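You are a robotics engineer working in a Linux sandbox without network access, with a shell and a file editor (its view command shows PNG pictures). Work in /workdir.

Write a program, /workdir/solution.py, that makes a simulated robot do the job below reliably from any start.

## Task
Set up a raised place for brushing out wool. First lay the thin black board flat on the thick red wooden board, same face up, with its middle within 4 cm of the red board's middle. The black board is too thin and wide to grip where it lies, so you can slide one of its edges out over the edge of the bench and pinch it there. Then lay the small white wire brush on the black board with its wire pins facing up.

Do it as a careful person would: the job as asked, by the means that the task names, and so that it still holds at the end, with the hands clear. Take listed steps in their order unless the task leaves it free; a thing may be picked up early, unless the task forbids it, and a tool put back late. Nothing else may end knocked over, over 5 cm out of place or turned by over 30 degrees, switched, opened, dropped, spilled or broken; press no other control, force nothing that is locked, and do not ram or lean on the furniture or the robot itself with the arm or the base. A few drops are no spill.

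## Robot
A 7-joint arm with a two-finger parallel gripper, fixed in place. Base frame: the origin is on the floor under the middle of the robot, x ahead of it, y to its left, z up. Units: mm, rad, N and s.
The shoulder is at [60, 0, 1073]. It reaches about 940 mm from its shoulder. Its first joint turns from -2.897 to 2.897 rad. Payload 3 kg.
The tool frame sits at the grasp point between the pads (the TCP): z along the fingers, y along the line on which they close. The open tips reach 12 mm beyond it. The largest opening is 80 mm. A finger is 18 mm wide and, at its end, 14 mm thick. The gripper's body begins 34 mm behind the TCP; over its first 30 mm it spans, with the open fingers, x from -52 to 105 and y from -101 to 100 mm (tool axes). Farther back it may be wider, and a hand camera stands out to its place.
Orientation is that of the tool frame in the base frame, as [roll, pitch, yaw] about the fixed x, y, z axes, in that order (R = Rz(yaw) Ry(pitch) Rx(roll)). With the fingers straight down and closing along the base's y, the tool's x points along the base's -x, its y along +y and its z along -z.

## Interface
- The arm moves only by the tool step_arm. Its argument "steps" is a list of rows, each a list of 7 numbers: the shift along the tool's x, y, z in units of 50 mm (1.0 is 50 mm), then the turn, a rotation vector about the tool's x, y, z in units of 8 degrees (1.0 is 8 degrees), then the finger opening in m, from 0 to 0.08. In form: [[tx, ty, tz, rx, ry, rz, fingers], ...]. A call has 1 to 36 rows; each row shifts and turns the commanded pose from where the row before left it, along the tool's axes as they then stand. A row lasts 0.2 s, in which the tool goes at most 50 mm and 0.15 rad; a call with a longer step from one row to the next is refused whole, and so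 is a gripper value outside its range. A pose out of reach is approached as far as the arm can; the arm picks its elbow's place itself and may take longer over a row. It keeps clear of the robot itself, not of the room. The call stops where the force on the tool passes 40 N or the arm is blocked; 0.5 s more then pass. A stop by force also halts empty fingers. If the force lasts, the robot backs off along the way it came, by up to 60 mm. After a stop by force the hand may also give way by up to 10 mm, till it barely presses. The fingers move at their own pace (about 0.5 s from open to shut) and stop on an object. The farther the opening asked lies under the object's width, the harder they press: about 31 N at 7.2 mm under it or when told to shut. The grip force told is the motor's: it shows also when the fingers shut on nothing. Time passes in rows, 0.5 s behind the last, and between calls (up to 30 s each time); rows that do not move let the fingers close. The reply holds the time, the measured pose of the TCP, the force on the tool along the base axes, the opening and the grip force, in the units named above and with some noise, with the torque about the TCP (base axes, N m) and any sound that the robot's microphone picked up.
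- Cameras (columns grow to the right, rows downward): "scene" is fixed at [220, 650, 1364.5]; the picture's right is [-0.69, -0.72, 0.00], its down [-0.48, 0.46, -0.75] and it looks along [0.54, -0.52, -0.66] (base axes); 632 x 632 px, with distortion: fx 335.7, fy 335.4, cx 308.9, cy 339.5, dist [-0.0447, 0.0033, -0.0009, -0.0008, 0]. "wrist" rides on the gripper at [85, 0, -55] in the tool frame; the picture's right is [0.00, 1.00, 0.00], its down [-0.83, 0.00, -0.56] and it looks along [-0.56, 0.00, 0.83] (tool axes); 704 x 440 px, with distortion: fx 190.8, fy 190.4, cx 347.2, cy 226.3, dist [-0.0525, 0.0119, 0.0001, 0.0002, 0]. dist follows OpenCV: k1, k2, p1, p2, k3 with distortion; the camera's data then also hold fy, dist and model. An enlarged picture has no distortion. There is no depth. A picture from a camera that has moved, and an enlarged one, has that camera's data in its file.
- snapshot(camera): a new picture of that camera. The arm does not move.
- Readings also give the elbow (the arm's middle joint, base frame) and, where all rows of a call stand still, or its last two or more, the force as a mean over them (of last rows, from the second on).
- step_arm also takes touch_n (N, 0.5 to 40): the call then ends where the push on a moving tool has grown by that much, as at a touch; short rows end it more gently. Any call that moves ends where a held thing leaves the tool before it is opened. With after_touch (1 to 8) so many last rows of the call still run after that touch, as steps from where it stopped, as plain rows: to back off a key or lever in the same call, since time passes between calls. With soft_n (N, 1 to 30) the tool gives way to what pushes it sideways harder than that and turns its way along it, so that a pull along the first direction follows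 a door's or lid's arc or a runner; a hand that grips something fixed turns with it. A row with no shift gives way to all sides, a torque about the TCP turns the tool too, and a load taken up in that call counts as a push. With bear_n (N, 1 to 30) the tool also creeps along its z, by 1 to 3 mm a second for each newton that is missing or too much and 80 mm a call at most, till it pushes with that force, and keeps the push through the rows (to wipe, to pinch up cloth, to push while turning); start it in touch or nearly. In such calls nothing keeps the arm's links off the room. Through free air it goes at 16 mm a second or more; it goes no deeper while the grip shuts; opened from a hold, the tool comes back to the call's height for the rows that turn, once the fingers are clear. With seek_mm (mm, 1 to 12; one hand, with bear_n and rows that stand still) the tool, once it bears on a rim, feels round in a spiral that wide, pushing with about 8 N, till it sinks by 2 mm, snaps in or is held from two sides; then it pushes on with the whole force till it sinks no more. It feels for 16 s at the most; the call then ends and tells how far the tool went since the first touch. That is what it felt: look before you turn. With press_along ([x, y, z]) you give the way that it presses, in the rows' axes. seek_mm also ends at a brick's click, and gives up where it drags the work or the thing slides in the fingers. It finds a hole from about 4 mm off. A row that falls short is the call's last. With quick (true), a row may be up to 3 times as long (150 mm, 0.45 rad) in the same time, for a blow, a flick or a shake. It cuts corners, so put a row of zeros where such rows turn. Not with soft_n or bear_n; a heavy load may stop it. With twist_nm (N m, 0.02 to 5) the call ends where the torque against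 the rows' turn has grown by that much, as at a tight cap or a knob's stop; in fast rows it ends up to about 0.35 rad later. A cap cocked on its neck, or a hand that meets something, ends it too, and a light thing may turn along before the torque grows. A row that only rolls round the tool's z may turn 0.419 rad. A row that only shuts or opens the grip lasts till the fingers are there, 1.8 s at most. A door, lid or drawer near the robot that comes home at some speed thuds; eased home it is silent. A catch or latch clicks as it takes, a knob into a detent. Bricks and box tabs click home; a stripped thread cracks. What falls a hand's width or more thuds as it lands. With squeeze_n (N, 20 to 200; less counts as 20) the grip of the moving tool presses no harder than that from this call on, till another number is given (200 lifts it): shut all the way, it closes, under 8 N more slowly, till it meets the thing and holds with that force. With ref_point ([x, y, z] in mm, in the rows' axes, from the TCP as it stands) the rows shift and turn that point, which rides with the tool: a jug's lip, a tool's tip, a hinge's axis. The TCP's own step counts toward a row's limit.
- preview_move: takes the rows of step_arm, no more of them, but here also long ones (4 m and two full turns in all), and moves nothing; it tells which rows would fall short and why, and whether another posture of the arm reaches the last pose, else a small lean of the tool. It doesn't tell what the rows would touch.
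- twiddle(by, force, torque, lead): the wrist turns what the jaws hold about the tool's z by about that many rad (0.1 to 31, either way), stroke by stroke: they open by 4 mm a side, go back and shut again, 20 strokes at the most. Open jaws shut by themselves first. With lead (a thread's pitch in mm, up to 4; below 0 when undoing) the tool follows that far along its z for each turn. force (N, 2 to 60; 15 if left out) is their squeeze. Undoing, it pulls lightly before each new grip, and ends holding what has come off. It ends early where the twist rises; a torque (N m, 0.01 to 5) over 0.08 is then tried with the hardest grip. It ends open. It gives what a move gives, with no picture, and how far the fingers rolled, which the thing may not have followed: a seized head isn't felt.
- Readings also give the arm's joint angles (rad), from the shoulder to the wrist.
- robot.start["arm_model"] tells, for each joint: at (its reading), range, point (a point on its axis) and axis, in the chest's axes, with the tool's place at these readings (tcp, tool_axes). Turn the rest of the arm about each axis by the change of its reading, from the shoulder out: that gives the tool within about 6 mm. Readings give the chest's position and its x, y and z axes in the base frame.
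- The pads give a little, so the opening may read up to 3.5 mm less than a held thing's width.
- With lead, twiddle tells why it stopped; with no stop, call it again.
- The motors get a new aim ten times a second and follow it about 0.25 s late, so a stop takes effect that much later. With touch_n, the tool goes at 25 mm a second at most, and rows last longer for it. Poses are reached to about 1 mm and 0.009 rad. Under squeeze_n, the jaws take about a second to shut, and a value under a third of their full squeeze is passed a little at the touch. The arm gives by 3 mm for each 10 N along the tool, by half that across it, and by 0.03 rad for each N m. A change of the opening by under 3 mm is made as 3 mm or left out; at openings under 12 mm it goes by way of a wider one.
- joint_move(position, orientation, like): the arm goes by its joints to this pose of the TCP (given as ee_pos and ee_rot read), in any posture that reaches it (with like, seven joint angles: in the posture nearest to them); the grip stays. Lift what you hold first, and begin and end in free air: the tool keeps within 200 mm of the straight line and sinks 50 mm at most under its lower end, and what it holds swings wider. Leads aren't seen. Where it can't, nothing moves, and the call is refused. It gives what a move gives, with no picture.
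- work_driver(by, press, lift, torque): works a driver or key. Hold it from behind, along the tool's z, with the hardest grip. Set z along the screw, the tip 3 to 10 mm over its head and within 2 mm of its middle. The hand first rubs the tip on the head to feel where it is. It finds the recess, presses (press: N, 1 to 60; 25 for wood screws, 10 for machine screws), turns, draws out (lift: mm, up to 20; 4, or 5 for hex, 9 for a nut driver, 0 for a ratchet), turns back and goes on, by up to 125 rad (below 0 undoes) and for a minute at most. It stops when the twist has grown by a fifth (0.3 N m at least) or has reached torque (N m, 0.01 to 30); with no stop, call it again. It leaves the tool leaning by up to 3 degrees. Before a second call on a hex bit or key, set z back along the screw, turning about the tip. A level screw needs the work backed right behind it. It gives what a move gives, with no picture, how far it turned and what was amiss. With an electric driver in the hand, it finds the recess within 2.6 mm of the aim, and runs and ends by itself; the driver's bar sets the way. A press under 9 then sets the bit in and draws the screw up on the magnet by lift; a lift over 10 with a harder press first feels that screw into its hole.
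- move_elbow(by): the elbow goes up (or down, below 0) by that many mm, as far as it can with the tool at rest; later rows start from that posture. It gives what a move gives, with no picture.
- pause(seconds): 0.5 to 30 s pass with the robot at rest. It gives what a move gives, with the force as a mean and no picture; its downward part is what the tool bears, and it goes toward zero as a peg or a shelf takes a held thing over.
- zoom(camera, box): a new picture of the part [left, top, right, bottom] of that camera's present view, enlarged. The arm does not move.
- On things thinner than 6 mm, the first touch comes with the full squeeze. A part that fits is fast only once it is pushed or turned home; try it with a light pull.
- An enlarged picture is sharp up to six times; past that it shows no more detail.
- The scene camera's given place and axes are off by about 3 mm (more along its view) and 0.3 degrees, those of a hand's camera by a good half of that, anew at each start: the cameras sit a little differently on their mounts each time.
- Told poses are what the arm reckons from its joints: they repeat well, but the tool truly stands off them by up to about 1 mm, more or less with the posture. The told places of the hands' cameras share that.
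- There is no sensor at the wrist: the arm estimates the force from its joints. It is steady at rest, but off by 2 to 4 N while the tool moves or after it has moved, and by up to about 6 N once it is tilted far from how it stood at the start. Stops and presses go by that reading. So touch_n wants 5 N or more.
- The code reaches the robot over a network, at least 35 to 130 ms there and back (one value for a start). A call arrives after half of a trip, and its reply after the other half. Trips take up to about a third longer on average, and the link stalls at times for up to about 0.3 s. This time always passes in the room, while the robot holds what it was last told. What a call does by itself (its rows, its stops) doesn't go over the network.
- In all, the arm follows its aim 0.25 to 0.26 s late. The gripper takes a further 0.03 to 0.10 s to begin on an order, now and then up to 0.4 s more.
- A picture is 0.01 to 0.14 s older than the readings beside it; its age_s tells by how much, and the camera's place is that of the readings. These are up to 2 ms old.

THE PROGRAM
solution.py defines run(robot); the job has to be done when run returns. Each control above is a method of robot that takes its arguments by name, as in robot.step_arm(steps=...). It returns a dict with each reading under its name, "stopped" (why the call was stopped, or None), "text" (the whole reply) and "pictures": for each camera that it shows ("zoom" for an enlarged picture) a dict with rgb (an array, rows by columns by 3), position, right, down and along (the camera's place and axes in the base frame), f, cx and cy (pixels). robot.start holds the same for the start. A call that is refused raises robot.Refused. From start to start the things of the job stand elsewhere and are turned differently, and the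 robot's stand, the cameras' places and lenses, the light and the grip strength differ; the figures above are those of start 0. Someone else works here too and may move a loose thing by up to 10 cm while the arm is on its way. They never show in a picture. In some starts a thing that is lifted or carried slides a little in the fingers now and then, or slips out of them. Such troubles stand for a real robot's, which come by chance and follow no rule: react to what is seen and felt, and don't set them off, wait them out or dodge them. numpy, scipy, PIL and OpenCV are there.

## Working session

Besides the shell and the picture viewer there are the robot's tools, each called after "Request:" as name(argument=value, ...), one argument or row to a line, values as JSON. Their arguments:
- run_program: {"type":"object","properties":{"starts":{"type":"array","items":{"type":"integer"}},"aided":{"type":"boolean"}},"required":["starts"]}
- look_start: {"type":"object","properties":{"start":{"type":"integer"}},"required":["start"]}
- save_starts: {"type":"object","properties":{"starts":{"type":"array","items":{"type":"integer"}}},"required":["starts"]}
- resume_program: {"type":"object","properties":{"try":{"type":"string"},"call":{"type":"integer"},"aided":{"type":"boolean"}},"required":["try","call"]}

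Start 0 reads:
time_s: 0.0
ee_pos: [511.7, -54.3, 1102.2]
ee_rot: [3.141, 0.0, -3.14]
force: [0.0, 0.0, 0.0]
torque: [0.0, 0.0, 0.0]
finger_gap: 80.1
finger_force: 0.0
joint angles: [-0.089, -0.302, -0.03, 2.316, -0.01, 1.127, -0.113]
elbow: [44.0, -0.8, 1398.9]
chest position: [-0.1, -0.2, 1073.2]
chest axes: [[1.0, 0.0004, 0.0], [-0.0004, 1.0, 0.0], [0.0, 0.0, 1.0]]
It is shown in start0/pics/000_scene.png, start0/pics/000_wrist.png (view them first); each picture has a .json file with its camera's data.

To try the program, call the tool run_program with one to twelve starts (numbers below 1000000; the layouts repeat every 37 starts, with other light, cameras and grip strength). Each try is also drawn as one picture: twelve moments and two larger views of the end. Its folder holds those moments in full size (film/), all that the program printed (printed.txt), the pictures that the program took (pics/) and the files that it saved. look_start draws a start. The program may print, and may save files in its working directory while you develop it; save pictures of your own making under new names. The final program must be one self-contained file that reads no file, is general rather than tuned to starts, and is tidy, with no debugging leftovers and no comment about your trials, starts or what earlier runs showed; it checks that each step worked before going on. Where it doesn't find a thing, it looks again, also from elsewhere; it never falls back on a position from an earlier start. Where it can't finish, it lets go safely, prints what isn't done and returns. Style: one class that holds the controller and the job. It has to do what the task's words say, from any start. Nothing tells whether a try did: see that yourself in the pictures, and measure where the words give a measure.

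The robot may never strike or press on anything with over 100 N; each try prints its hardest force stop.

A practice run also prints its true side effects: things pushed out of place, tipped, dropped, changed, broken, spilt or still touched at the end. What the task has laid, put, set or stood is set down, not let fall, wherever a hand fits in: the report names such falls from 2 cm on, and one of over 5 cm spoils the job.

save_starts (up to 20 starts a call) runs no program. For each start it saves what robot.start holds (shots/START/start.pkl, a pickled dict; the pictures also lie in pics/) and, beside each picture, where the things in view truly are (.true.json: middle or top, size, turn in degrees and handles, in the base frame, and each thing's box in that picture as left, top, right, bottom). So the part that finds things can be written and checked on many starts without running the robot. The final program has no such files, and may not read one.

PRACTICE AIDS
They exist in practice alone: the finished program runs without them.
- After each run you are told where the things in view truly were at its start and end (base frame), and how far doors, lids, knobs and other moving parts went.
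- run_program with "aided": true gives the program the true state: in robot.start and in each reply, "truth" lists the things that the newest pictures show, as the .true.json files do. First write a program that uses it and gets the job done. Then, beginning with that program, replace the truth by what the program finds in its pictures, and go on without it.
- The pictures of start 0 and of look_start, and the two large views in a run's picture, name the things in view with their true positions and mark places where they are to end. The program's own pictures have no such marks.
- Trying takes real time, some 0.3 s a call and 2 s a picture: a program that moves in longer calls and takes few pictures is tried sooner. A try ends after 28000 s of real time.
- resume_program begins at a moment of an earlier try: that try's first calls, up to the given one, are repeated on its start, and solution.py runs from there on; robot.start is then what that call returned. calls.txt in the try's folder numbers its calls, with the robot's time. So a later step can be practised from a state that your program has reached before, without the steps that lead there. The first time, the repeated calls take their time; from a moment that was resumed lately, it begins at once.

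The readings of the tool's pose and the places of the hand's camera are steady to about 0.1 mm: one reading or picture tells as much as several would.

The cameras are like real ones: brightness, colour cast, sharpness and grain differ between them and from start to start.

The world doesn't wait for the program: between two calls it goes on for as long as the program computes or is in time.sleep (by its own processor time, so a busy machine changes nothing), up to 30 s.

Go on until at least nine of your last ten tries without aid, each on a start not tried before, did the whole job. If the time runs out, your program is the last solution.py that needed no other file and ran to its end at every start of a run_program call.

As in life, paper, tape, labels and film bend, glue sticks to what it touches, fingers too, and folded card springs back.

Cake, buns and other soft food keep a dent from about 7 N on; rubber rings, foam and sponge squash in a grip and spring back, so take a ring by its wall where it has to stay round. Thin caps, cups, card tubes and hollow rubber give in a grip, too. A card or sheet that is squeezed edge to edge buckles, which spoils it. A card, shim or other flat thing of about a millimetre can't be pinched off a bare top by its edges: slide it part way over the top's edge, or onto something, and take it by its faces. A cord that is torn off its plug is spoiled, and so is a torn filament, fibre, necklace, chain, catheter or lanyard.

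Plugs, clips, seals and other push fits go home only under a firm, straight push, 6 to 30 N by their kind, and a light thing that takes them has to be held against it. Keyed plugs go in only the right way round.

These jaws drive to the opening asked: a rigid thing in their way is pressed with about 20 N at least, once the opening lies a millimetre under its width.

```bash
cd /workdir && ls -laR . | head -50 && cat start0/pics/*.json; nproc; free -g; python3 -c "import cv2, scipy, numpy; print(cv2.__version__, scipy.__version__, numpy.__version__)"
```

```text
.:
total 16
drwxr-xr-x  4 agent agent 4096 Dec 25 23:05 .
drwxr-xr-x 22 root  root  4096 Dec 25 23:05 ..
drwxr-xr-x  2 agent agent 4096 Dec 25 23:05 pics
drwxr-xr-x  3 agent agent 4096 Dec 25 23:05 start0

./pics:
total 8
drwxr-xr-x 2 agent agent 4096 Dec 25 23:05 .
drwxr-xr-x 4 agent agent 4096 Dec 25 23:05 ..

./start0:
total 12
drwxr-xr-x 3 agent agent 4096 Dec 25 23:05 .
drwxr-xr-x 4 agent agent 4096 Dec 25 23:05 ..
drwxr-xr-x 2 agent agent 4096 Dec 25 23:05 pics

./start0/pics:
total 1024
drwxr-xr-x 2 agent agent   4096 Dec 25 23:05 .
drwxr-xr-x 3 agent agent   4096 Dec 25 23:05 ..
-rw-r--r-- 1 agent agent    275 Jan  1  1970 000_scene.json
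-rw-r--r-- 1 agent agent 569801 Jan  1  1970 000_scene.png
-rw-r--r-- 1 agent agent    267 Jan  1  1970 000_wrist.json
-rw-r--r-- 1 agent agent 454734 Jan  1  1970 000_wrist.png
{"position": [220.0, 650.0, 1364.5], "right": [-0.693, -0.7209, 0.0], "down": [-0.4755, 0.457, -0.7517], "along": [0.5419, -0.5209, -0.6595], "f": 335.7, "cx": 308.9, "cy": 339.5, "fy": 335.4, "dist": [-0.0447, 0.0033, -0.0009, -0.0008, 0], "model": "radial", "age_s": 0.108}{"position": [426.7, -55.8, 1155.9], "right": [-0.0028, 1.0, -0.0], "down": [0.8272, 0.0024, 0.562], "along": [0.562, 0.0016, -0.8272], "f": 190.8, "cx": 347.2, "cy": 226.3, "fy": 190.4, "dist": [-0.0525, 0.0119, 0.0001, 0.0002, 0], "model": "radial", "age_s": 0.025}2
               total        used        free      shared  buff/cache   available
Mem:               3           0           3           0           0           3
Swap:              0           0           0
4.12.0 1.16.1 2.3.5
```

View /workdir/start0/pics/000_scene.png

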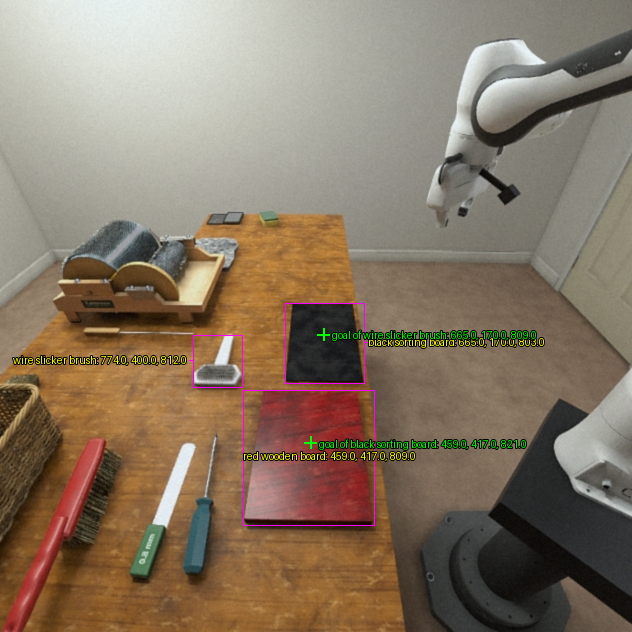

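View /workdir/start0/pics/000_wrist.png

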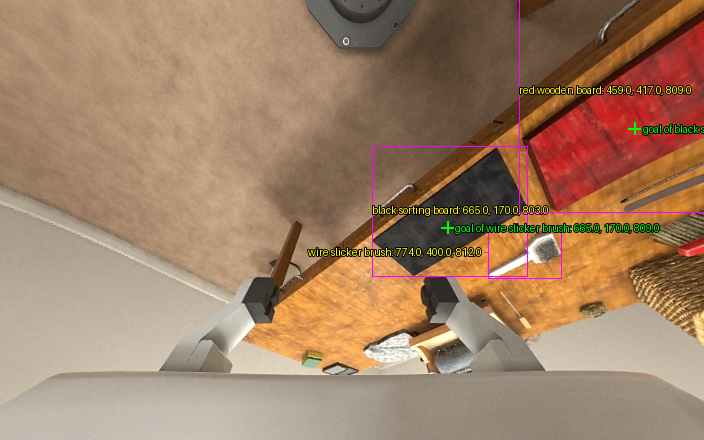

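Request:
save_starts(
  starts=[0,1,2,3,4,5,6,7,8,9,10,11,12,13,14,15,16,17,18,19],
)

```text
shots/0: start.pkl, pics/000_scene.true.json, pics/000_wrist.true.json
shots/1: start.pkl, pics/000_scene.true.json, pics/000_wrist.true.json
shots/2: start.pkl, pics/000_scene.true.json, pics/000_wrist.true.json
shots/3: start.pkl, pics/000_scene.true.json, pics/000_wrist.true.json
shots/4: start.pkl, pics/000_scene.true.json, pics/000_wrist.true.json
shots/5: start.pkl, pics/000_scene.true.json, pics/000_wrist.true.json
shots/6: start.pkl, pics/000_scene.true.json, pics/000_wrist.true.json
shots/7: start.pkl, pics/000_scene.true.json, pics/000_wrist.true.json
shots/8: start.pkl, pics/000_scene.true.json, pics/000_wrist.true.json
shots/9: start.pkl, pics/000_scene.true.json, pics/000_wrist.true.json
shots/10: start.pkl, pics/000_scene.true.json, pics/000_wrist.true.json
shots/11: start.pkl, pics/000_scene.true.json, pics/000_wrist.true.json
shots/12: start.pkl, pics/000_scene.true.json, pics/000_wrist.true.json
shots/13: start.pkl, pics/000_scene.true.json, pics/000_wrist.true.json
shots/14: start.pkl, pics/000_scene.true.json, pics/000_wrist.true.json
shots/15: start.pkl, pics/000_scene.true.json, pics/000_wrist.true.json
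shots/16: start.pkl, pics/000_scene.true.json, pics/000_wrist.true.json
shots/17: start.pkl, pics/000_scene.true.json, pics/000_wrist.true.json
shots/18: start.pkl, pics/000_scene.true.json, pics/000_wrist.true.json
shots/19: start.pkl, pics/000_scene.true.json, pics/000_wrist.true.json
```

```bash
cd /workdir && ls -R shots/0 && cat shots/0/pics/000_scene.true.json && echo && cat shots/0/pics/000_wrist.true.json && python3 -c "
import pickle
s=pickle.load(open('shots/0/start.pkl','rb'))
for k,v in s.items():
    if k!='pictures': print(k, v)
for k,v in s['pictures'].items():
    print(k,{a:(b if a!='rgb' else b.shape) for a,b in v.items()})
"
```

```text
shots/0:
pics
start.pkl

shots/0/pics:
000_scene.json
000_scene.png
000_scene.true.json
000_wrist.json
000_wrist.png
000_wrist.true.json
{"time_s": 0.0, "things": [{"name": "black sorting board", "centre": [665.0, 170.0, 803.0], "size": [300.0, 175.0, 6.0], "yaw": -45.0, "tilt": 0, "foot_top_z": [800.0, 806.0], "box": [285, 303, 364, 383]}, {"name": "red wooden board", "centre": [459.0, 417.0, 809.0], "size": [200.0, 260.0, 18.0], "yaw": 45.0, "tilt": 0, "foot_top_z": [800.0, 818.0], "box": [243, 390, 374, 525]}, {"name": "wire slicker brush", "centre": [774.0, 400.0, 812.0], "size": [108.0, 170.0, 25.0], "yaw": 45.0, "tilt": 0, "foot_top_z": [800.0, 825.0], "box": [193, 335, 242, 387]}]}
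{"time_s": 0.0, "things": [{"name": "black sorting board", "centre": [665.0, 170.0, 803.0], "size": [300.0, 175.0, 6.0], "yaw": -45.0, "tilt": 0, "foot_top_z": [800.0, 806.0], "box": [372, 146, 527, 276]}, {"name": "red wooden board", "centre": [459.0, 417.0, 809.0], "size": [200.0, 260.0, 18.0], "yaw": 45.0, "tilt": 0, "foot_top_z": [800.0, 818.0], "box": [519, -30, 765, 212]}, {"name": "wire slicker brush", "centre": [774.0, 400.0, 812.0], "size": [108.0, 170.0, 25.0], "yaw": 45.0, "tilt": 0, "foot_top_z": [800.0, 825.0], "box": [488, 231, 561, 278]}]}stopped None
text time_s: 0.0
ee_pos: [511.7, -54.3, 1102.2]
ee_rot: [3.141, 0.0, -3.14]
force: [0.0, 0.0, 0.0]
torque: [0.0, 0.0, 0.0]
finger_gap: 80.1
finger_force: 0.0
joint angles: [-0.089, -0.302, -0.03, 2.316, -0.01, 1.127, -0.113]
elbow: [44.0, -0.8, 1398.9]
chest position: [-0.1, -0.2, 1073.2]
chest axes: [[1.0, 0.0004, 0.0], [-0.0004, 1.0, 0.0], [0.0, 0.0, 1.0]]
time_s 0.0
ee_pos [511.7, -54.3, 1102.2]
ee_rot [3.141, 0.0, -3.14]
force [0.0, 0.0, 0.0]
torque [0.0, 0.0, 0.0]
finger_gap 80.1
finger_force 0.0
joint angles [-0.089, -0.302, -0.03, 2.316, -0.01, 1.127, -0.113]
elbow [44.0, -0.8, 1398.9]
chest position [-0.1, -0.2, 1073.2]
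chest axes [[1.0, 0.0004, 0.0], [-0.0004, 1.0, 0.0], [0.0, 0.0, 1.0]]
arm_model {'at': [-0.08831, -0.30281, -0.02915, 2.31605, -0.00995, 1.12801, -0.11345], 'range': [[-2.86234, 2.86234], [-1.72788, 1.72788], [-2.86234, 2.86234], [0.10472, 3.03687], [-2.86234, 2.86234], [-0.57596, 3.12414], [-3.64774, 2.07694]], 'point': [[60.0, 0.0, 0.0], [60.0, 0.0, 0.0], [-33.9, 8.3, 301.6], [44.3, -1.0, 326.2], [424.2, -44.6, 236.3], [424.2, -44.6, 236.3], [511.6, -54.4, 129.3]], 'axis': [[0.0, 0.0, 1.0], [0.0883, 0.9961, 0.0], [-0.297, 0.0263, 0.9545], [0.1159, 0.9932, 0.0087], [0.898, -0.1011, -0.4283], [0.1117, 0.9937, -0.0004], [0.0001, -0.0004, -1.0]], 'slides': [False, False, False, False, False, False, False], 'tcp': [511.6, -54.5, 29.3], 'tool_axes': [[-1.0, -0.0016, -0.0001], [-0.0016, 1.0, -0.0004], [0.0001, -0.0004, -1.0]]}
scene {'position': array([ 220. ,  650. , 1364.5]), 'right': array([-0.693 , -0.7209,  0.    ]), 'down': array([-0.4755,  0.457 , -0.7517]), 'along': array([ 0.5419, -0.5209, -0.6595]), 'f': 335.7, 'cx': 308.9, 'cy': 339.5, 'fy': 335.4, 'dist': array([-0.0447,  0.0033, -0.0009, -0.0008,  0.    ]), 'model': 'radial', 'age_s': 0.108, 'rgb': (632, 632, 3)}
wrist {'position': array([ 426.7,  -55.8, 1155.9]), 'right': array([-0.0028,  1.    , -0.    ]), 'down': array([0.8272, 0.0024, 0.562 ]), 'along': array([ 0.562 ,  0.0016, -0.8272]), 'f': 190.8, 'cx': 347.2, 'cy': 226.3, 'fy': 190.4, 'dist': array([-0.0525,  0.0119,  0.0001,  0.0002,  0.    ]), 'model': 'radial', 'age_s': 0.025, 'rgb': (440, 704, 3)}
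```

Request:
save_starts(
  starts=[20,21,22,23,24,25,26,27,28,29,30,31,32,33,34,35,36],
)

```text
shots/20: start.pkl, pics/000_scene.true.json, pics/000_wrist.true.json
shots/21: start.pkl, pics/000_scene.true.json, pics/000_wrist.true.json
shots/22: start.pkl, pics/000_scene.true.json, pics/000_wrist.true.json
shots/23: start.pkl, pics/000_scene.true.json, pics/000_wrist.true.json
shots/24: start.pkl, pics/000_scene.true.json, pics/000_wrist.true.json
shots/25: start.pkl, pics/000_scene.true.json, pics/000_wrist.true.json
shots/26: start.pkl, pics/000_scene.true.json, pics/000_wrist.true.json
shots/27: start.pkl, pics/000_scene.true.json, pics/000_wrist.true.json
shots/28: start.pkl, pics/000_scene.true.json, pics/000_wrist.true.json
shots/29: start.pkl, pics/000_scene.true.json, pics/000_wrist.true.json
shots/30: start.pkl, pics/000_scene.true.json, pics/000_wrist.true.json
shots/31: start.pkl, pics/000_scene.true.json, pics/000_wrist.true.json
shots/32: start.pkl, pics/000_scene.true.json, pics/000_wrist.true.json
shots/33: start.pkl, pics/000_scene.true.json, pics/000_wrist.true.json
shots/34: start.pkl, pics/000_scene.true.json, pics/000_wrist.true.json
shots/35: start.pkl, pics/000_scene.true.json, pics/000_wrist.true.json
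shots/36: start.pkl, pics/000_scene.true.json, pics/000_wrist.true.json
```

```bash
cd /workdir && cat > summ.py <<'E'
import pickle, json, numpy as np, cv2, glob, os
ims=[]
for i in sorted(int(x) for x in os.listdir('shots')):
    s=pickle.load(open(f'shots/{i}/start.pkl','rb'))
    t=json.load(open(f'shots/{i}/pics/000_scene.true.json'))['things']
    sc=s['pictures']['scene']
    print(i, s['ee_pos'], s['ee_rot'], 'cam',sc['position'], sc['along'], sc['f'], s['chest position'])
    for x in t: print('     ',x['name'],x['centre'],x['size'],x['yaw'],x['tilt'],x['foot_top_z'])
E
python3 summ.py
```

```text
0 [511.7, -54.3, 1102.2] [3.141, 0.0, -3.14] cam [ 220.   650.  1364.5] [ 0.5419 -0.5209 -0.6595] 335.7 [-0.1, -0.2, 1073.2]
      black sorting board [665.0, 170.0, 803.0] [300.0, 175.0, 6.0] -45.0 0 [800.0, 806.0]
      red wooden board [459.0, 417.0, 809.0] [200.0, 260.0, 18.0] 45.0 0 [800.0, 818.0]
      wire slicker brush [774.0, 400.0, 812.0] [108.0, 170.0, 25.0] 45.0 0 [800.0, 825.0]
1 [168.3, 484.0, 1102.0] [3.141, 0.0, 3.142] cam [ 400.  -500.  1524.5] [ 0.3086  0.846  -0.4348] 316.1 [0.1, 0.1, 1073.2]
      black sorting board [559.0, 134.0, 803.0] [300.0, 175.0, 6.0] -45.0 0 [800.0, 806.0]
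      red wooden board [354.0, 382.0, 809.0] [200.0, 260.0, 18.0] 45.0 0 [800.0, 818.0]
      wire slicker brush [668.0, 364.0, 812.0] [108.0, 170.0, 25.0] 45.0 0 [800.0, 825.0]
      cross-tip screwdriver [409.0, 565.0, 813.0] [230.0, 31.0, 27.0] -41.0 0 [800.0, 827.0]Traceback (most recent call last):
  File "/workdir/summ.py", line 8, in <module>
    for x in t: print('     ',x['name'],x['centre'],x['size'],x['yaw'],x['tilt'],x['foot_top_z'])
                                                    ~^^^^^^^^
KeyError: 'size'
```

```bash
cd /workdir && cat shots/1/pics/000_scene.true.json; echo; cat > summ.py <<'E'
import pickle, json, numpy as np, cv2, glob, os
ims=[]
names=set()
for i in sorted(int(x) for x in os.listdir('shots')):
    s=pickle.load(open(f'shots/{i}/start.pkl','rb'))
    t=json.load(open(f'shots/{i}/pics/000_scene.true.json'))['things']
    sc=s['pictures']['scene']
    print(i, s['ee_pos'], s['ee_rot'][2], 'cam',sc['position'], sc['along'], sc['f'], s['chest position'][2])
    o=''
    for x in t:
        names.add(x['name'])
        if x['name'] in('black sorting board','red wooden board','wire slicker brush'):
            o+=f"   {x['name'][:4]} {[int(v) for v in x['centre']]} {[int(v) for v in x['size']]} {x['yaw']}"
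    print(o)
print(names)
E
python3 summ.py
```

```text
{"time_s": 0.0, "things": [{"name": "black sorting board", "centre": [559.0, 134.0, 803.0], "size": [300.0, 175.0, 6.0], "yaw": -45.0, "tilt": 0, "foot_top_z": [800.0, 806.0], "box": [224, 431, 346, 512]}, {"name": "red wooden board", "centre": [354.0, 382.0, 809.0], "size": [200.0, 260.0, 18.0], "yaw": 45.0, "tilt": 0, "foot_top_z": [800.0, 818.0], "box": [154, 397, 256, 462]}, {"name": "wire slicker brush", "centre": [668.0, 364.0, 812.0], "size": [108.0, 170.0, 25.0], "yaw": 45.0, "tilt": 0, "foot_top_z": [800.0, 825.0], "box": [272, 394, 320, 418]}, {"name": "cross-tip screwdriver", "centre": [409.0, 565.0, 813.0], "size": [230.0, 31.0, 27.0], "yaw": -41.0, "tilt": 0, "foot_top_z": [800.0, 827.0], "box": [192, 382, 244, 398]}, {"name": "wool scale tare button", "centre": [247.0, 740.0, 819.0], "handles": [[247.0, 740.0, 821.0]], "moves": "slides", "axis": [0.0, 0.0, -1.0], "now": -0.0, "shut_open": [0.0, 2.0]}, {"name": "thin gap gauge", "centre": [447.0, 617.0, 807.0], "size": [220.0, 28.0, 14.0], "yaw": -48.0, "tilt": 0, "foot_top_z": [800.0, 814.0], "box": [204, 374, 250, 394]}, {"name": "tool drawer", "centre": [311.0, 509.0, 695.0], "handles": [[180.0, 378.0, 715.0]], "moves": "slides", "axis": [-0.71, -0.71, 0.0], "now": 0.0, "shut_open": [0.0, 300.0], "box": [123, 435, 218, 487]}]}
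0 [511.7, -54.3, 1102.2] -3.14 cam [ 220.   650.  1364.5] [ 0.5419 -0.5209 -0.6595] 335.7 1073.2
   blac [665, 170, 803] [300, 175, 6] -45.0   red  [459, 417, 809] [200, 260, 18] 45.0   wire [774, 400, 812] [108, 170, 25] 45.0
1 [168.3, 484.0, 1102.0] 3.142 cam [ 400.  -500.  1524.5] [ 0.3086  0.846  -0.4348] 316.1 1073.2
   blac [559, 134, 803] [300, 175, 6] -45.0   red  [354, 382, 809] [200, 260, 18] 45.0   wire [668, 364, 812] [108, 170, 25] 45.0
2 [250.8, 462.8, 1054.0] -3.14 cam [ 220.  -650.  1524.5] [-0.0338  0.9596 -0.2795] 297.7 1073.0
   blac [594, 99, 803] [300, 175, 6] -45.0   red  [389, 347, 809] [200, 260, 18] 45.0   wire [703, 329, 812] [108, 170, 25] 45.0
3 [379.7, 333.7, 1099.0] 3.142 cam [  50.  -650.  1524.5] [ 0.4777  0.7641 -0.4336] 373.3 1072.9
   blac [665, 170, 803] [300, 175, 6] -45.0   red  [459, 417, 809] [200, 260, 18] 45.0   wire [774, 400, 812] [108, 170, 25] 45.0
4 [211.8, 466.3, 1009.5] -3.14 cam [ 400.  -500.  1364.5] [-0.1333  0.9259 -0.3536] 290.5 1073.1
   blac [665, 241, 803] [300, 175, 6] -45.0   red  [459, 488, 809] [200, 260, 18] 45.0   wire [774, 471, 812] [108, 170, 25] 45.0
5 [442.8, -198.3, 1051.9] 3.141 cam [ 400.   650.  1524.5] [ 0.0834 -0.6253 -0.7759] 369.4 1073.1
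   blac [629, 64, 803] [300, 175, 6] -45.0   red  [424, 311, 809] [200, 260, 18] 45.0   wire [739, 293, 812] [108, 170, 25] 45.0
6 [468.6, 252.6, 1089.8] -3.142 cam [  50.   650.  1524.5] [ 0.6618 -0.2604 -0.703 ] 285.0 1072.9
   blac [488, 134, 803] [300, 175, 6] -45.0   red  [283, 382, 809] [200, 260, 18] 45.0   wire [598, 364, 812] [108, 170, 25] 45.0
7 [449.6, -15.6, 1082.3] -3.141 cam [  50.   650.  1364.5] [ 0.623  -0.4291 -0.6541] 355.5 1073.0
   blac [559, 205, 803] [300, 175, 6] -45.0   red  [353, 453, 809] [200, 260, 18] 45.0   wire [668, 435, 812] [108, 170, 25] 45.0
8 [477.3, 64.6, 1033.9] -3.141 cam [  50.  -500.  1364.5] [ 0.2937  0.8403 -0.4556] 307.6 1072.9
   blac [629, 134, 803] [300, 175, 6] -45.0   red  [424, 382, 809] [200, 260, 18] 45.0   wire [739, 364, 812] [108, 170, 25] 45.0
9 [471.6, -111.7, 1026.8] 3.138 cam [ 220.   650.  1364.5] [ 0.339  -0.6531 -0.6771] 373.6 1073.0
   blac [665, 99, 803] [300, 175, 6] -45.0   red  [459, 347, 809] [200, 260, 18] 45.0   wire [774, 329, 812] [108, 170, 25] 45.0
10 [395.8, 253.9, 1065.5] 3.142 cam [  50.   650.  1364.5] [ 0.679  -0.123  -0.7238] 292.2 1073.0
   blac [594, 99, 803] [300, 175, 6] -45.0   red  [389, 347, 809] [200, 260, 18] 45.0   wire [703, 329, 812] [108, 170, 25] 45.0
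11 [219.1, 515.1, 1071.5] -3.141 cam [ 400.  -650.  1524.5] [ 0.3569  0.8906 -0.282 ] 302.3 1073.0
   blac [488, 134, 803] [300, 175, 6] -45.0   red  [283, 382, 809] [200, 260, 18] 45.0   wire [598, 364, 812] [108, 170, 25] 45.0
12 [396.6, 20.4, 1029.6] -3.14 cam [ 220.   500.  1364.5] [ 0.4013 -0.369  -0.8383] 302.0 1073.0
   blac [665, 170, 803] [300, 175, 6] -45.0   red  [459, 417, 809] [200, 260, 18] 45.0   wire [774, 400, 812] [108, 170, 25] 45.0
13 [70.6, 480.8, 1042.7] 3.141 cam [ 400.  -500.  1524.5] [-0.1529  0.6955 -0.7021] 374.9 1072.9
   blac [523, 241, 803] [300, 175, 6] -45.0   red  [318, 488, 809] [200, 260, 18] 45.0   wire [633, 470, 812] [108, 170, 25] 45.0
14 [331.8, 448.9, 1019.5] -3.14 cam [ 400.  -650.  1364.5] [-0.1347  0.7698 -0.6239] 356.5 1073.0
   blac [594, 241, 803] [300, 175, 6] -45.0   red  [389, 488, 809] [200, 260, 18] 45.0   wire [703, 471, 812] [108, 170, 25] 45.0
15 [471.5, -27.5, 1077.4] 3.141 cam [ 220.   650.  1364.5] [ 0.368  -0.6158 -0.6967] 287.7 1073.1
   blac [559, 135, 803] [300, 175, 6] -45.0   red  [353, 382, 809] [200, 260, 18] 45.0   wire [668, 364, 812] [108, 170, 25] 45.0
16 [442.3, 24.2, 1094.0] -3.14 cam [ 220.   650.  1364.5] [ 0.362  -0.636  -0.6815] 317.6 1072.9
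   blac [594, 170, 803] [300, 175, 6] -45.0   red  [389, 417, 809] [200, 260, 18] 45.0   wire [704, 400, 812] [108, 170, 25] 45.0
17 [453.0, 25.3, 1030.5] 3.141 cam [  50.   650.  1364.5] [ 0.5388 -0.396  -0.7436] 299.7 1073.1
   blac [665, 170, 803] [300, 175, 6] -45.0   red  [460, 417, 809] [200, 260, 18] 45.0   wire [774, 400, 812] [108, 170, 25] 45.0
18 [423.8, 293.7, 1106.9] -3.14 cam [  50.   650.  1524.5] [ 0.4045 -0.6063 -0.6847] 360.4 1073.0
   blac [665, 170, 803] [300, 175, 6] -45.0   red  [459, 417, 809] [200, 260, 18] 45.0   wire [774, 400, 812] [108, 170, 25] 45.0
19 [528.9, 35.2, 1032.3] -3.141 cam [  50.   650.  1364.5] [ 0.705  -0.3085 -0.6385] 331.7 1072.9
   blac [594, 99, 803] [300, 175, 6] -45.0   red  [389, 347, 809] [200, 260, 18] 45.0   wire [703, 329, 812] [108, 170, 25] 45.0
20 [543.3, 58.7, 1001.0] -3.141 cam [ 220.   650.  1364.5] [ 0.558  -0.4015 -0.7263] 301.1 1073.0
   blac [559, 135, 803] [300, 175, 6] -45.0   red  [353, 382, 809] [200, 260, 18] 45.0   wire [668, 364, 812] [108, 170, 25] 45.0
21 [491.0, -52.2, 1108.2] -3.141 cam [  50.   650.  1364.5] [ 0.7798 -0.3147 -0.5413] 285.0 1072.8
   blac [629, 205, 803] [300, 175, 6] -45.0   red  [424, 453, 809] [200, 260, 18] 45.0   wire [739, 435, 812] [108, 170, 25] 45.0
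22 [551.6, 19.7, 1098.2] 3.14 cam [ 400.  -650.  1364.5] [-0.1301  0.9285 -0.3477] 356.0 1073.0
   blac [665, 170, 803] [300, 175, 6] -45.0   red  [459, 417, 809] [200, 260, 18] 45.0   wire [774, 400, 812] [108, 170, 25] 45.0
23 [213.2, 408.3, 1038.0] -3.14 cam [ 400.   650.  1364.5] [-0.1156 -0.4629 -0.8788] 300.1 1072.8
   blac [700, 135, 803] [300, 175, 6] -45.0   red  [495, 382, 809] [200, 260, 18] 45.0   wire [809, 364, 812] [108, 170, 25] 45.0
24 [324.7, 360.5, 1082.0] 3.141 cam [ 400.  -650.  1524.5] [ 0.0473  0.7072 -0.7054] 307.2 1073.0
   blac [629, 205, 803] [300, 175, 6] -45.0   red  [424, 453, 809] [200, 260, 18] 45.0   wire [739, 435, 812] [108, 170, 25] 45.0
25 [389.6, 397.4, 1043.4] -3.14 cam [  50.  -650.  1524.5] [ 0.2622  0.9068 -0.3301] 329.1 1073.0
   blac [559, 205, 803] [300, 175, 6] -45.0   red  [353, 453, 809] [200, 260, 18] 45.0   wire [668, 435, 812] [108, 170, 25] 45.0
26 [421.9, 72.3, 1094.5] 3.142 cam [  50.   500.  1364.5] [ 0.6867 -0.3719 -0.6246] 359.2 1072.9
   blac [629, 64, 803] [300, 175, 6] -45.0   red  [424, 311, 809] [200, 260, 18] 45.0   wire [739, 293, 812] [108, 170, 25] 45.0
27 [484.7, 26.8, 1037.2] -3.14 cam [ 220.   500.  1364.5] [ 0.3676 -0.3508 -0.8613] 285.1 1072.9
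   blac [488, 205, 803] [300, 175, 6] -45.0   red  [283, 453, 809] [200, 260, 18] 45.0   wire [597, 435, 812] [108, 170, 25] 45.0
28 [396.9, 106.3, 1066.1] -3.142 cam [  50.   500.  1364.5] [ 0.5668 -0.3173 -0.7603] 365.2 1073.1
   blac [488, 134, 803] [300, 175, 6] -45.0   red  [283, 382, 809] [200, 260, 18] 45.0   wire [598, 364, 812] [108, 170, 25] 45.0
29 [451.0, -59.1, 1103.0] -3.14 cam [ 220.   650.  1364.5] [ 0.5591 -0.4993 -0.6619] 323.1 1072.9
   blac [559, 135, 803] [300, 175, 6] -45.0   red  [353, 382, 809] [200, 260, 18] 45.0   wire [668, 364, 812] [108, 170, 25] 45.0
30 [350.1, 335.8, 1050.6] -3.14 cam [ 400.  -500.  1524.5] [-0.0577  0.8417 -0.5369] 368.5 1072.9
   blac [488, 135, 803] [300, 175, 6] -45.0   red  [283, 382, 809] [200, 260, 18] 45.0   wire [597, 364, 812] [108, 170, 25] 45.0
31 [358.9, 326.5, 1053.5] 3.142 cam [ 220.  -500.  1524.5] [ 0.3737  0.828  -0.4181] 340.8 1072.9
   blac [594, 170, 803] [300, 175, 6] -45.0   red  [389, 417, 809] [200, 260, 18] 45.0   wire [704, 400, 812] [108, 170, 25] 45.0
32 [210.4, 481.5, 1033.3] -3.142 cam [ 400.  -500.  1364.5] [-0.1399  0.779  -0.6112] 327.9 1072.9
   blac [559, 135, 803] [300, 175, 6] -45.0   red  [353, 382, 809] [200, 260, 18] 45.0   wire [668, 364, 812] [108, 170, 25] 45.0
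33 [494.6, 15.6, 1018.2] 3.142 cam [ 220.   650.  1524.5] [ 0.0056 -0.6286 -0.7777] 299.0 1073.2
   blac [559, 64, 803] [300, 175, 6] -45.0   red  [353, 311, 809] [200, 260, 18] 45.0   wire [668, 294, 812] [108, 170, 25] 45.0
34 [458.9, -120.6, 1036.4] -3.14 cam [ 400.   650.  1364.5] [ 0.0664 -0.6857 -0.7248] 331.8 1073.1
   blac [559, 135, 803] [300, 175, 6] -45.0   red  [353, 382, 809] [200, 260, 18] 45.0   wire [668, 364, 812] [108, 170, 25] 45.0
35 [375.6, 379.6, 1105.3] 3.141 cam [  50.  -650.  1524.5] [ 0.1779  0.651  -0.7379] 287.1 1073.0
   blac [700, 134, 803] [300, 175, 6] -45.0   red  [495, 382, 809] [200, 260, 18] 45.0   wire [810, 364, 812] [108, 170, 25] 45.0
36 [482.0, -58.4, 1030.8] 3.14 cam [  50.   500.  1524.5] [ 0.4244 -0.3246 -0.8453] 335.3 1072.9
   blac [523, 99, 803] [300, 175, 6] -45.0   red  [318, 347, 809] [200, 260, 18] 45.0   wire [633, 329, 812] [108, 170, 25] 45.0
{'black sorting board', 'red wooden board', 'hand brush', 'wool scale', 'wool scale tare button', 'cross-tip screwdriver', 'thin gap gauge', 'tool drawer', 'wire slicker brush', 'card drawer'}
```

```bash
cd /workdir && cat > mont.py <<'E'
import pickle, json, numpy as np, cv2, sys
def mont(ims, cols, w):
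    ims=[cv2.resize(i,(w,int(i.shape[0]*w/i.shape[1])),interpolation=cv2.INTER_AREA) for i in ims]
    h=max(i.shape[0] for i in ims)
    rows=(len(ims)+cols-1)//cols
    o=np.zeros((rows*h,cols*w,3),np.uint8)
    for k,i in enumerate(ims): o[k//cols*h:k//cols*h+i.shape[0],k%cols*w:(k%cols+1)*w]=i
    return o
if __name__=='__main__':
    for a,b in((1,13),(13,25),(25,37)):
        ims=[]
        for i in range(a,b):
            s=pickle.load(open(f'shots/{i}/start.pkl','rb'))
            im=s['pictures']['scene']['rgb'][:,:,::-1].copy()
            cv2.putText(im,str(i),(10,40),0,1.2,(0,255,0),2)
            ims.append(im)
        cv2.imwrite(f'/tmp/m{a}.png',mont(ims,4,480))
E
python3 mont.py
```

```text
(no output)
```

View /tmp/m1.png

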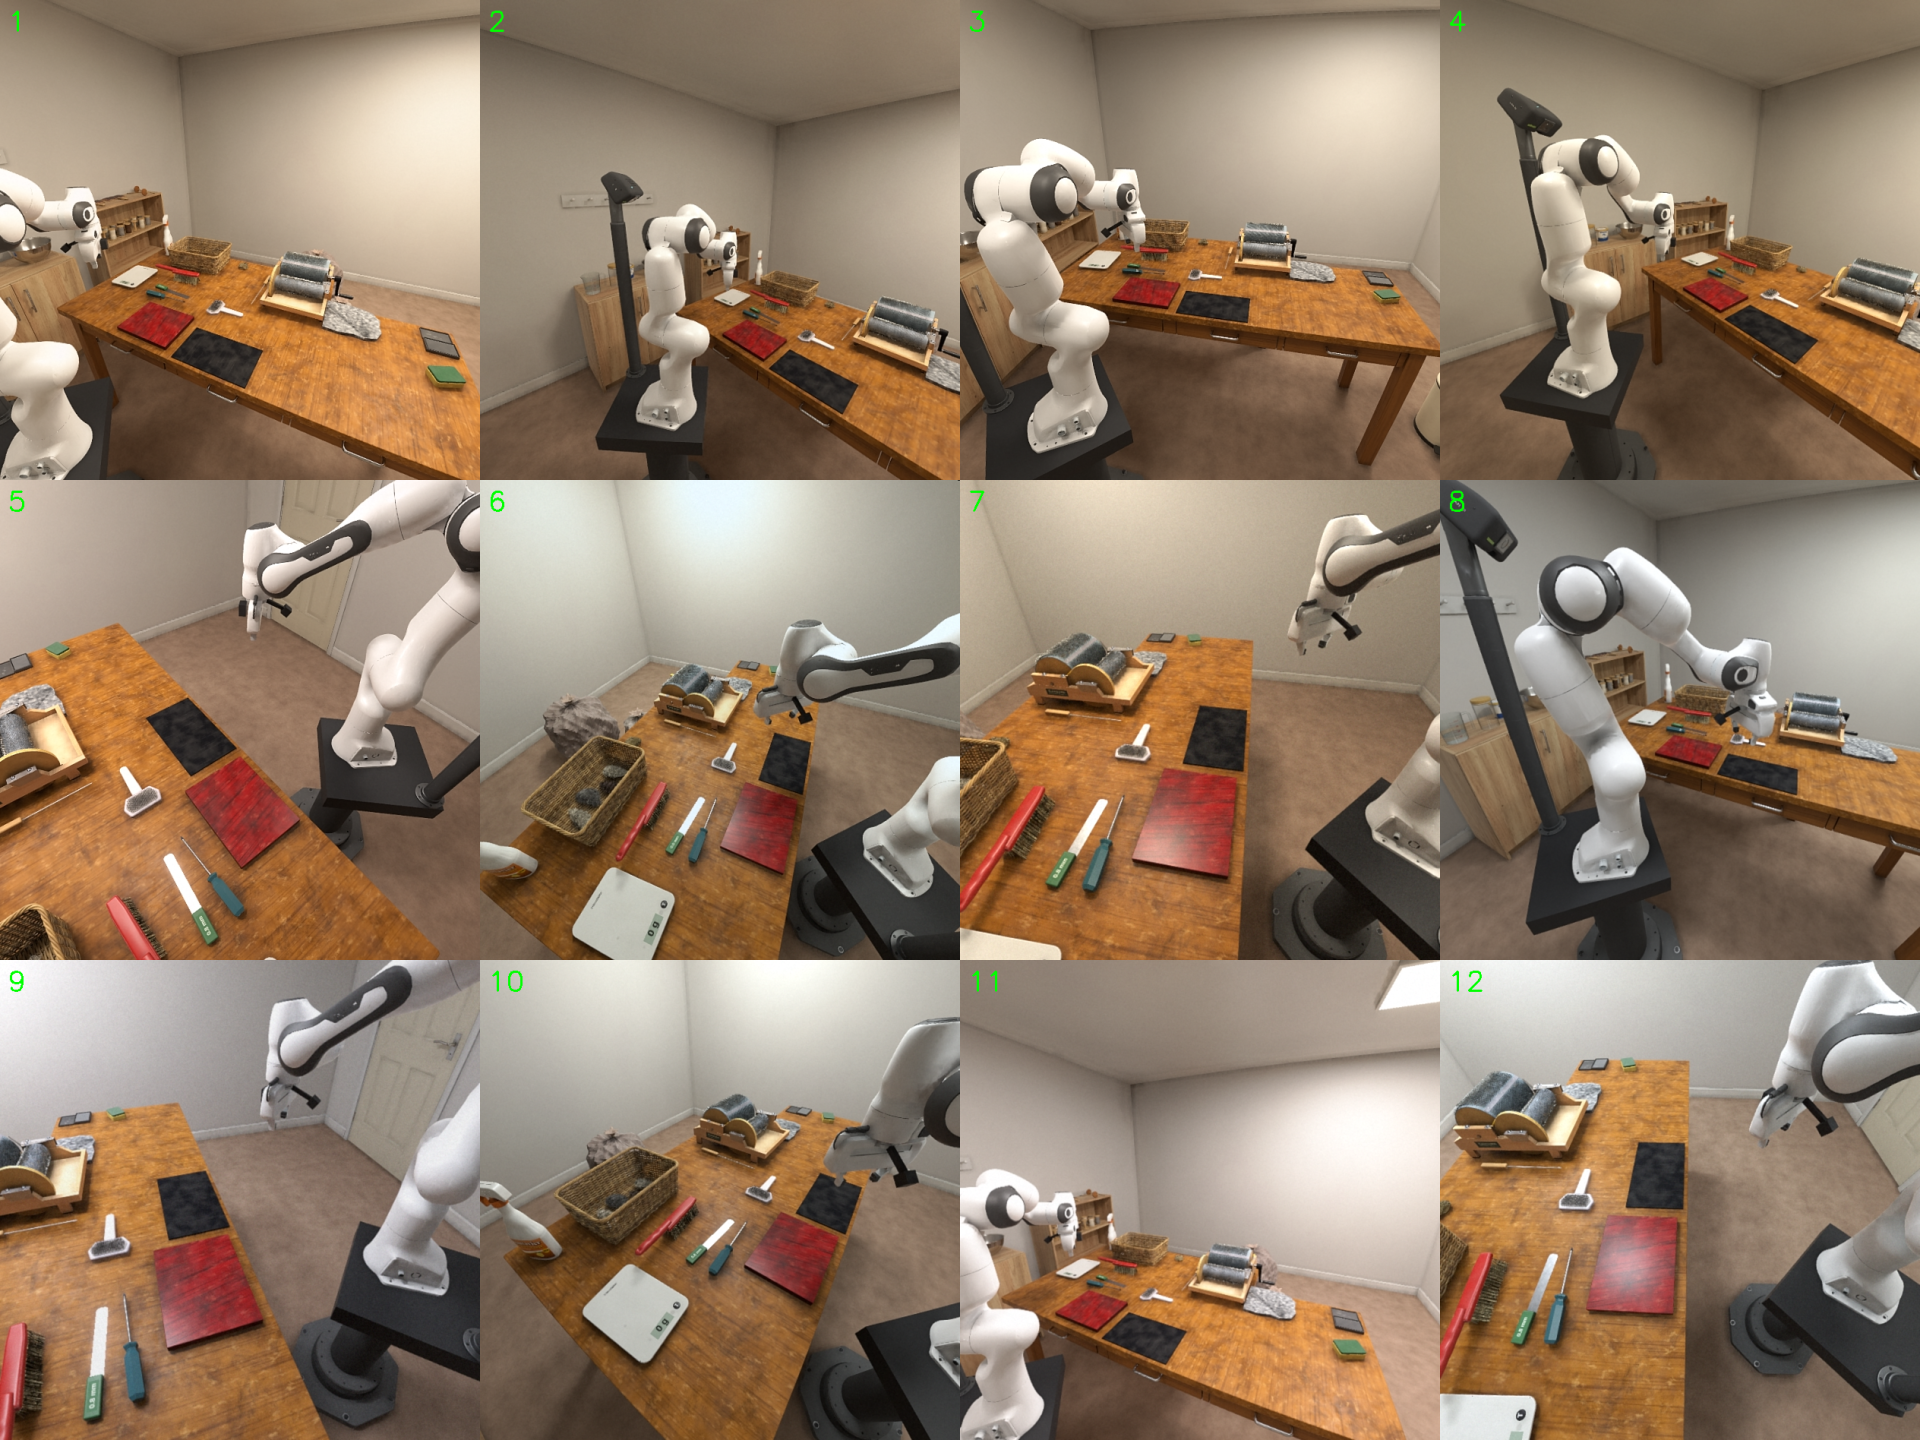

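```bash
cd /workdir && cat > util.py <<'E'
import pickle, json, numpy as np, cv2
def load(i):
    s=pickle.load(open(f'/workdir/shots/{i}/start.pkl','rb'))
    t={}
    for c in('scene','wrist'):
        for x in json.load(open(f'/workdir/shots/{i}/pics/000_{c}.true.json'))['things']: t[x['name']]=x
    return s,t
def loadpic(path):
    p=json.load(open(path[:-4]+'.json')); p={k:(np.array(v) if isinstance(v,list) else v) for k,v in p.items()}
    p['rgb']=cv2.imread(path)[:,:,::-1].copy(); return p
def project(p,P):
    d=np.asarray(P,float)-p['position']
    z=d@p['along']; x=d@p['right']/z; y=d@p['down']/z
    k=p.get('dist'); 
    if k is not None:
        r2=x*x+y*y; g=1+k[0]*r2+k[1]*r2**2+k[4]*r2**3
        x,y=x*g+2*k[2]*x*y+k[3]*(r2+2*x*x), y*g+k[2]*(r2+2*y*y)+2*k[3]*x*y
        z=np.where(r2>6,-1,z)
    return np.stack([p['f']*x+p['cx'],p.get('fy',p['f'])*y+p['cy']],-1),z
def ray(p,uv):
    uv=np.asarray(uv,float).reshape(-1,1,2)
    K=np.array([[p['f'],0,p['cx']],[0,p.get('fy',p['f']),p['cy']],[0,0,1]])
    k=p.get('dist'); k=np.zeros(5) if k is None else np.array(k,float)
    xy=cv2.undistortPointsIter(uv,K,k,None,None,(3,50,1e-9)).reshape(-1,2)
    return xy[:,:1]*p['right']+xy[:,1:]*p['down']+p['along']
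def hit(p,uv,z):
    d=ray(p,uv); return p['position']+d*((z-p['position'][2])/d[:,2:])
N=np.array([1,1,0])/2**.5; T=np.array([1,-1,0])/2**.5
def ortho(p,z,t0,t1,n0,n1,s=1.0):
    tt,nn=np.meshgrid(np.arange(t0,t1,s),np.arange(n1,n0,-s))
    P=tt[...,None]*T+nn[...,None]*N+[0,0,z]
    uv,zz=project(p,P); uv[zz<=0]=-10
    return cv2.remap(p['rgb'],uv[...,0].astype('f4'),uv[...,1].astype('f4'),cv2.INTER_CUBIC)
E
cat > o1.py <<'E'
from util import *
from mont import mont
ims=[]
for i,z in((12,800),(27,800),(27,740),(6,740)):
    s,t=load(i); p=s['pictures']['scene']
    im=ortho(p,z,-500,600,-300,900,1.25)[:,:,::-1].copy()
    for v in range(-500,600,100):
        cv2.line(im,(int((v+500)/1.25),0),(int((v+500)/1.25),2000),(0,255,0) if v==0 else (200,200,200),1); cv2.putText(im,str(v),(int((v+500)/1.25),12),0,.4,(0,255,255))
    for v in range(-300,900,100):
        cv2.line(im,(0,int((900-v)/1.25)),(2000,int((900-v)/1.25)),(0,255,0) if v==0 else (200,200,200),1); cv2.putText(im,str(v),(0,int((900-v)/1.25)),0,.4,(0,255,255))
    ims.append(im)
cv2.imwrite('/tmp/o.png',mont(ims,2,880))
E
python3 o1.py
```

```text
(no output)
```

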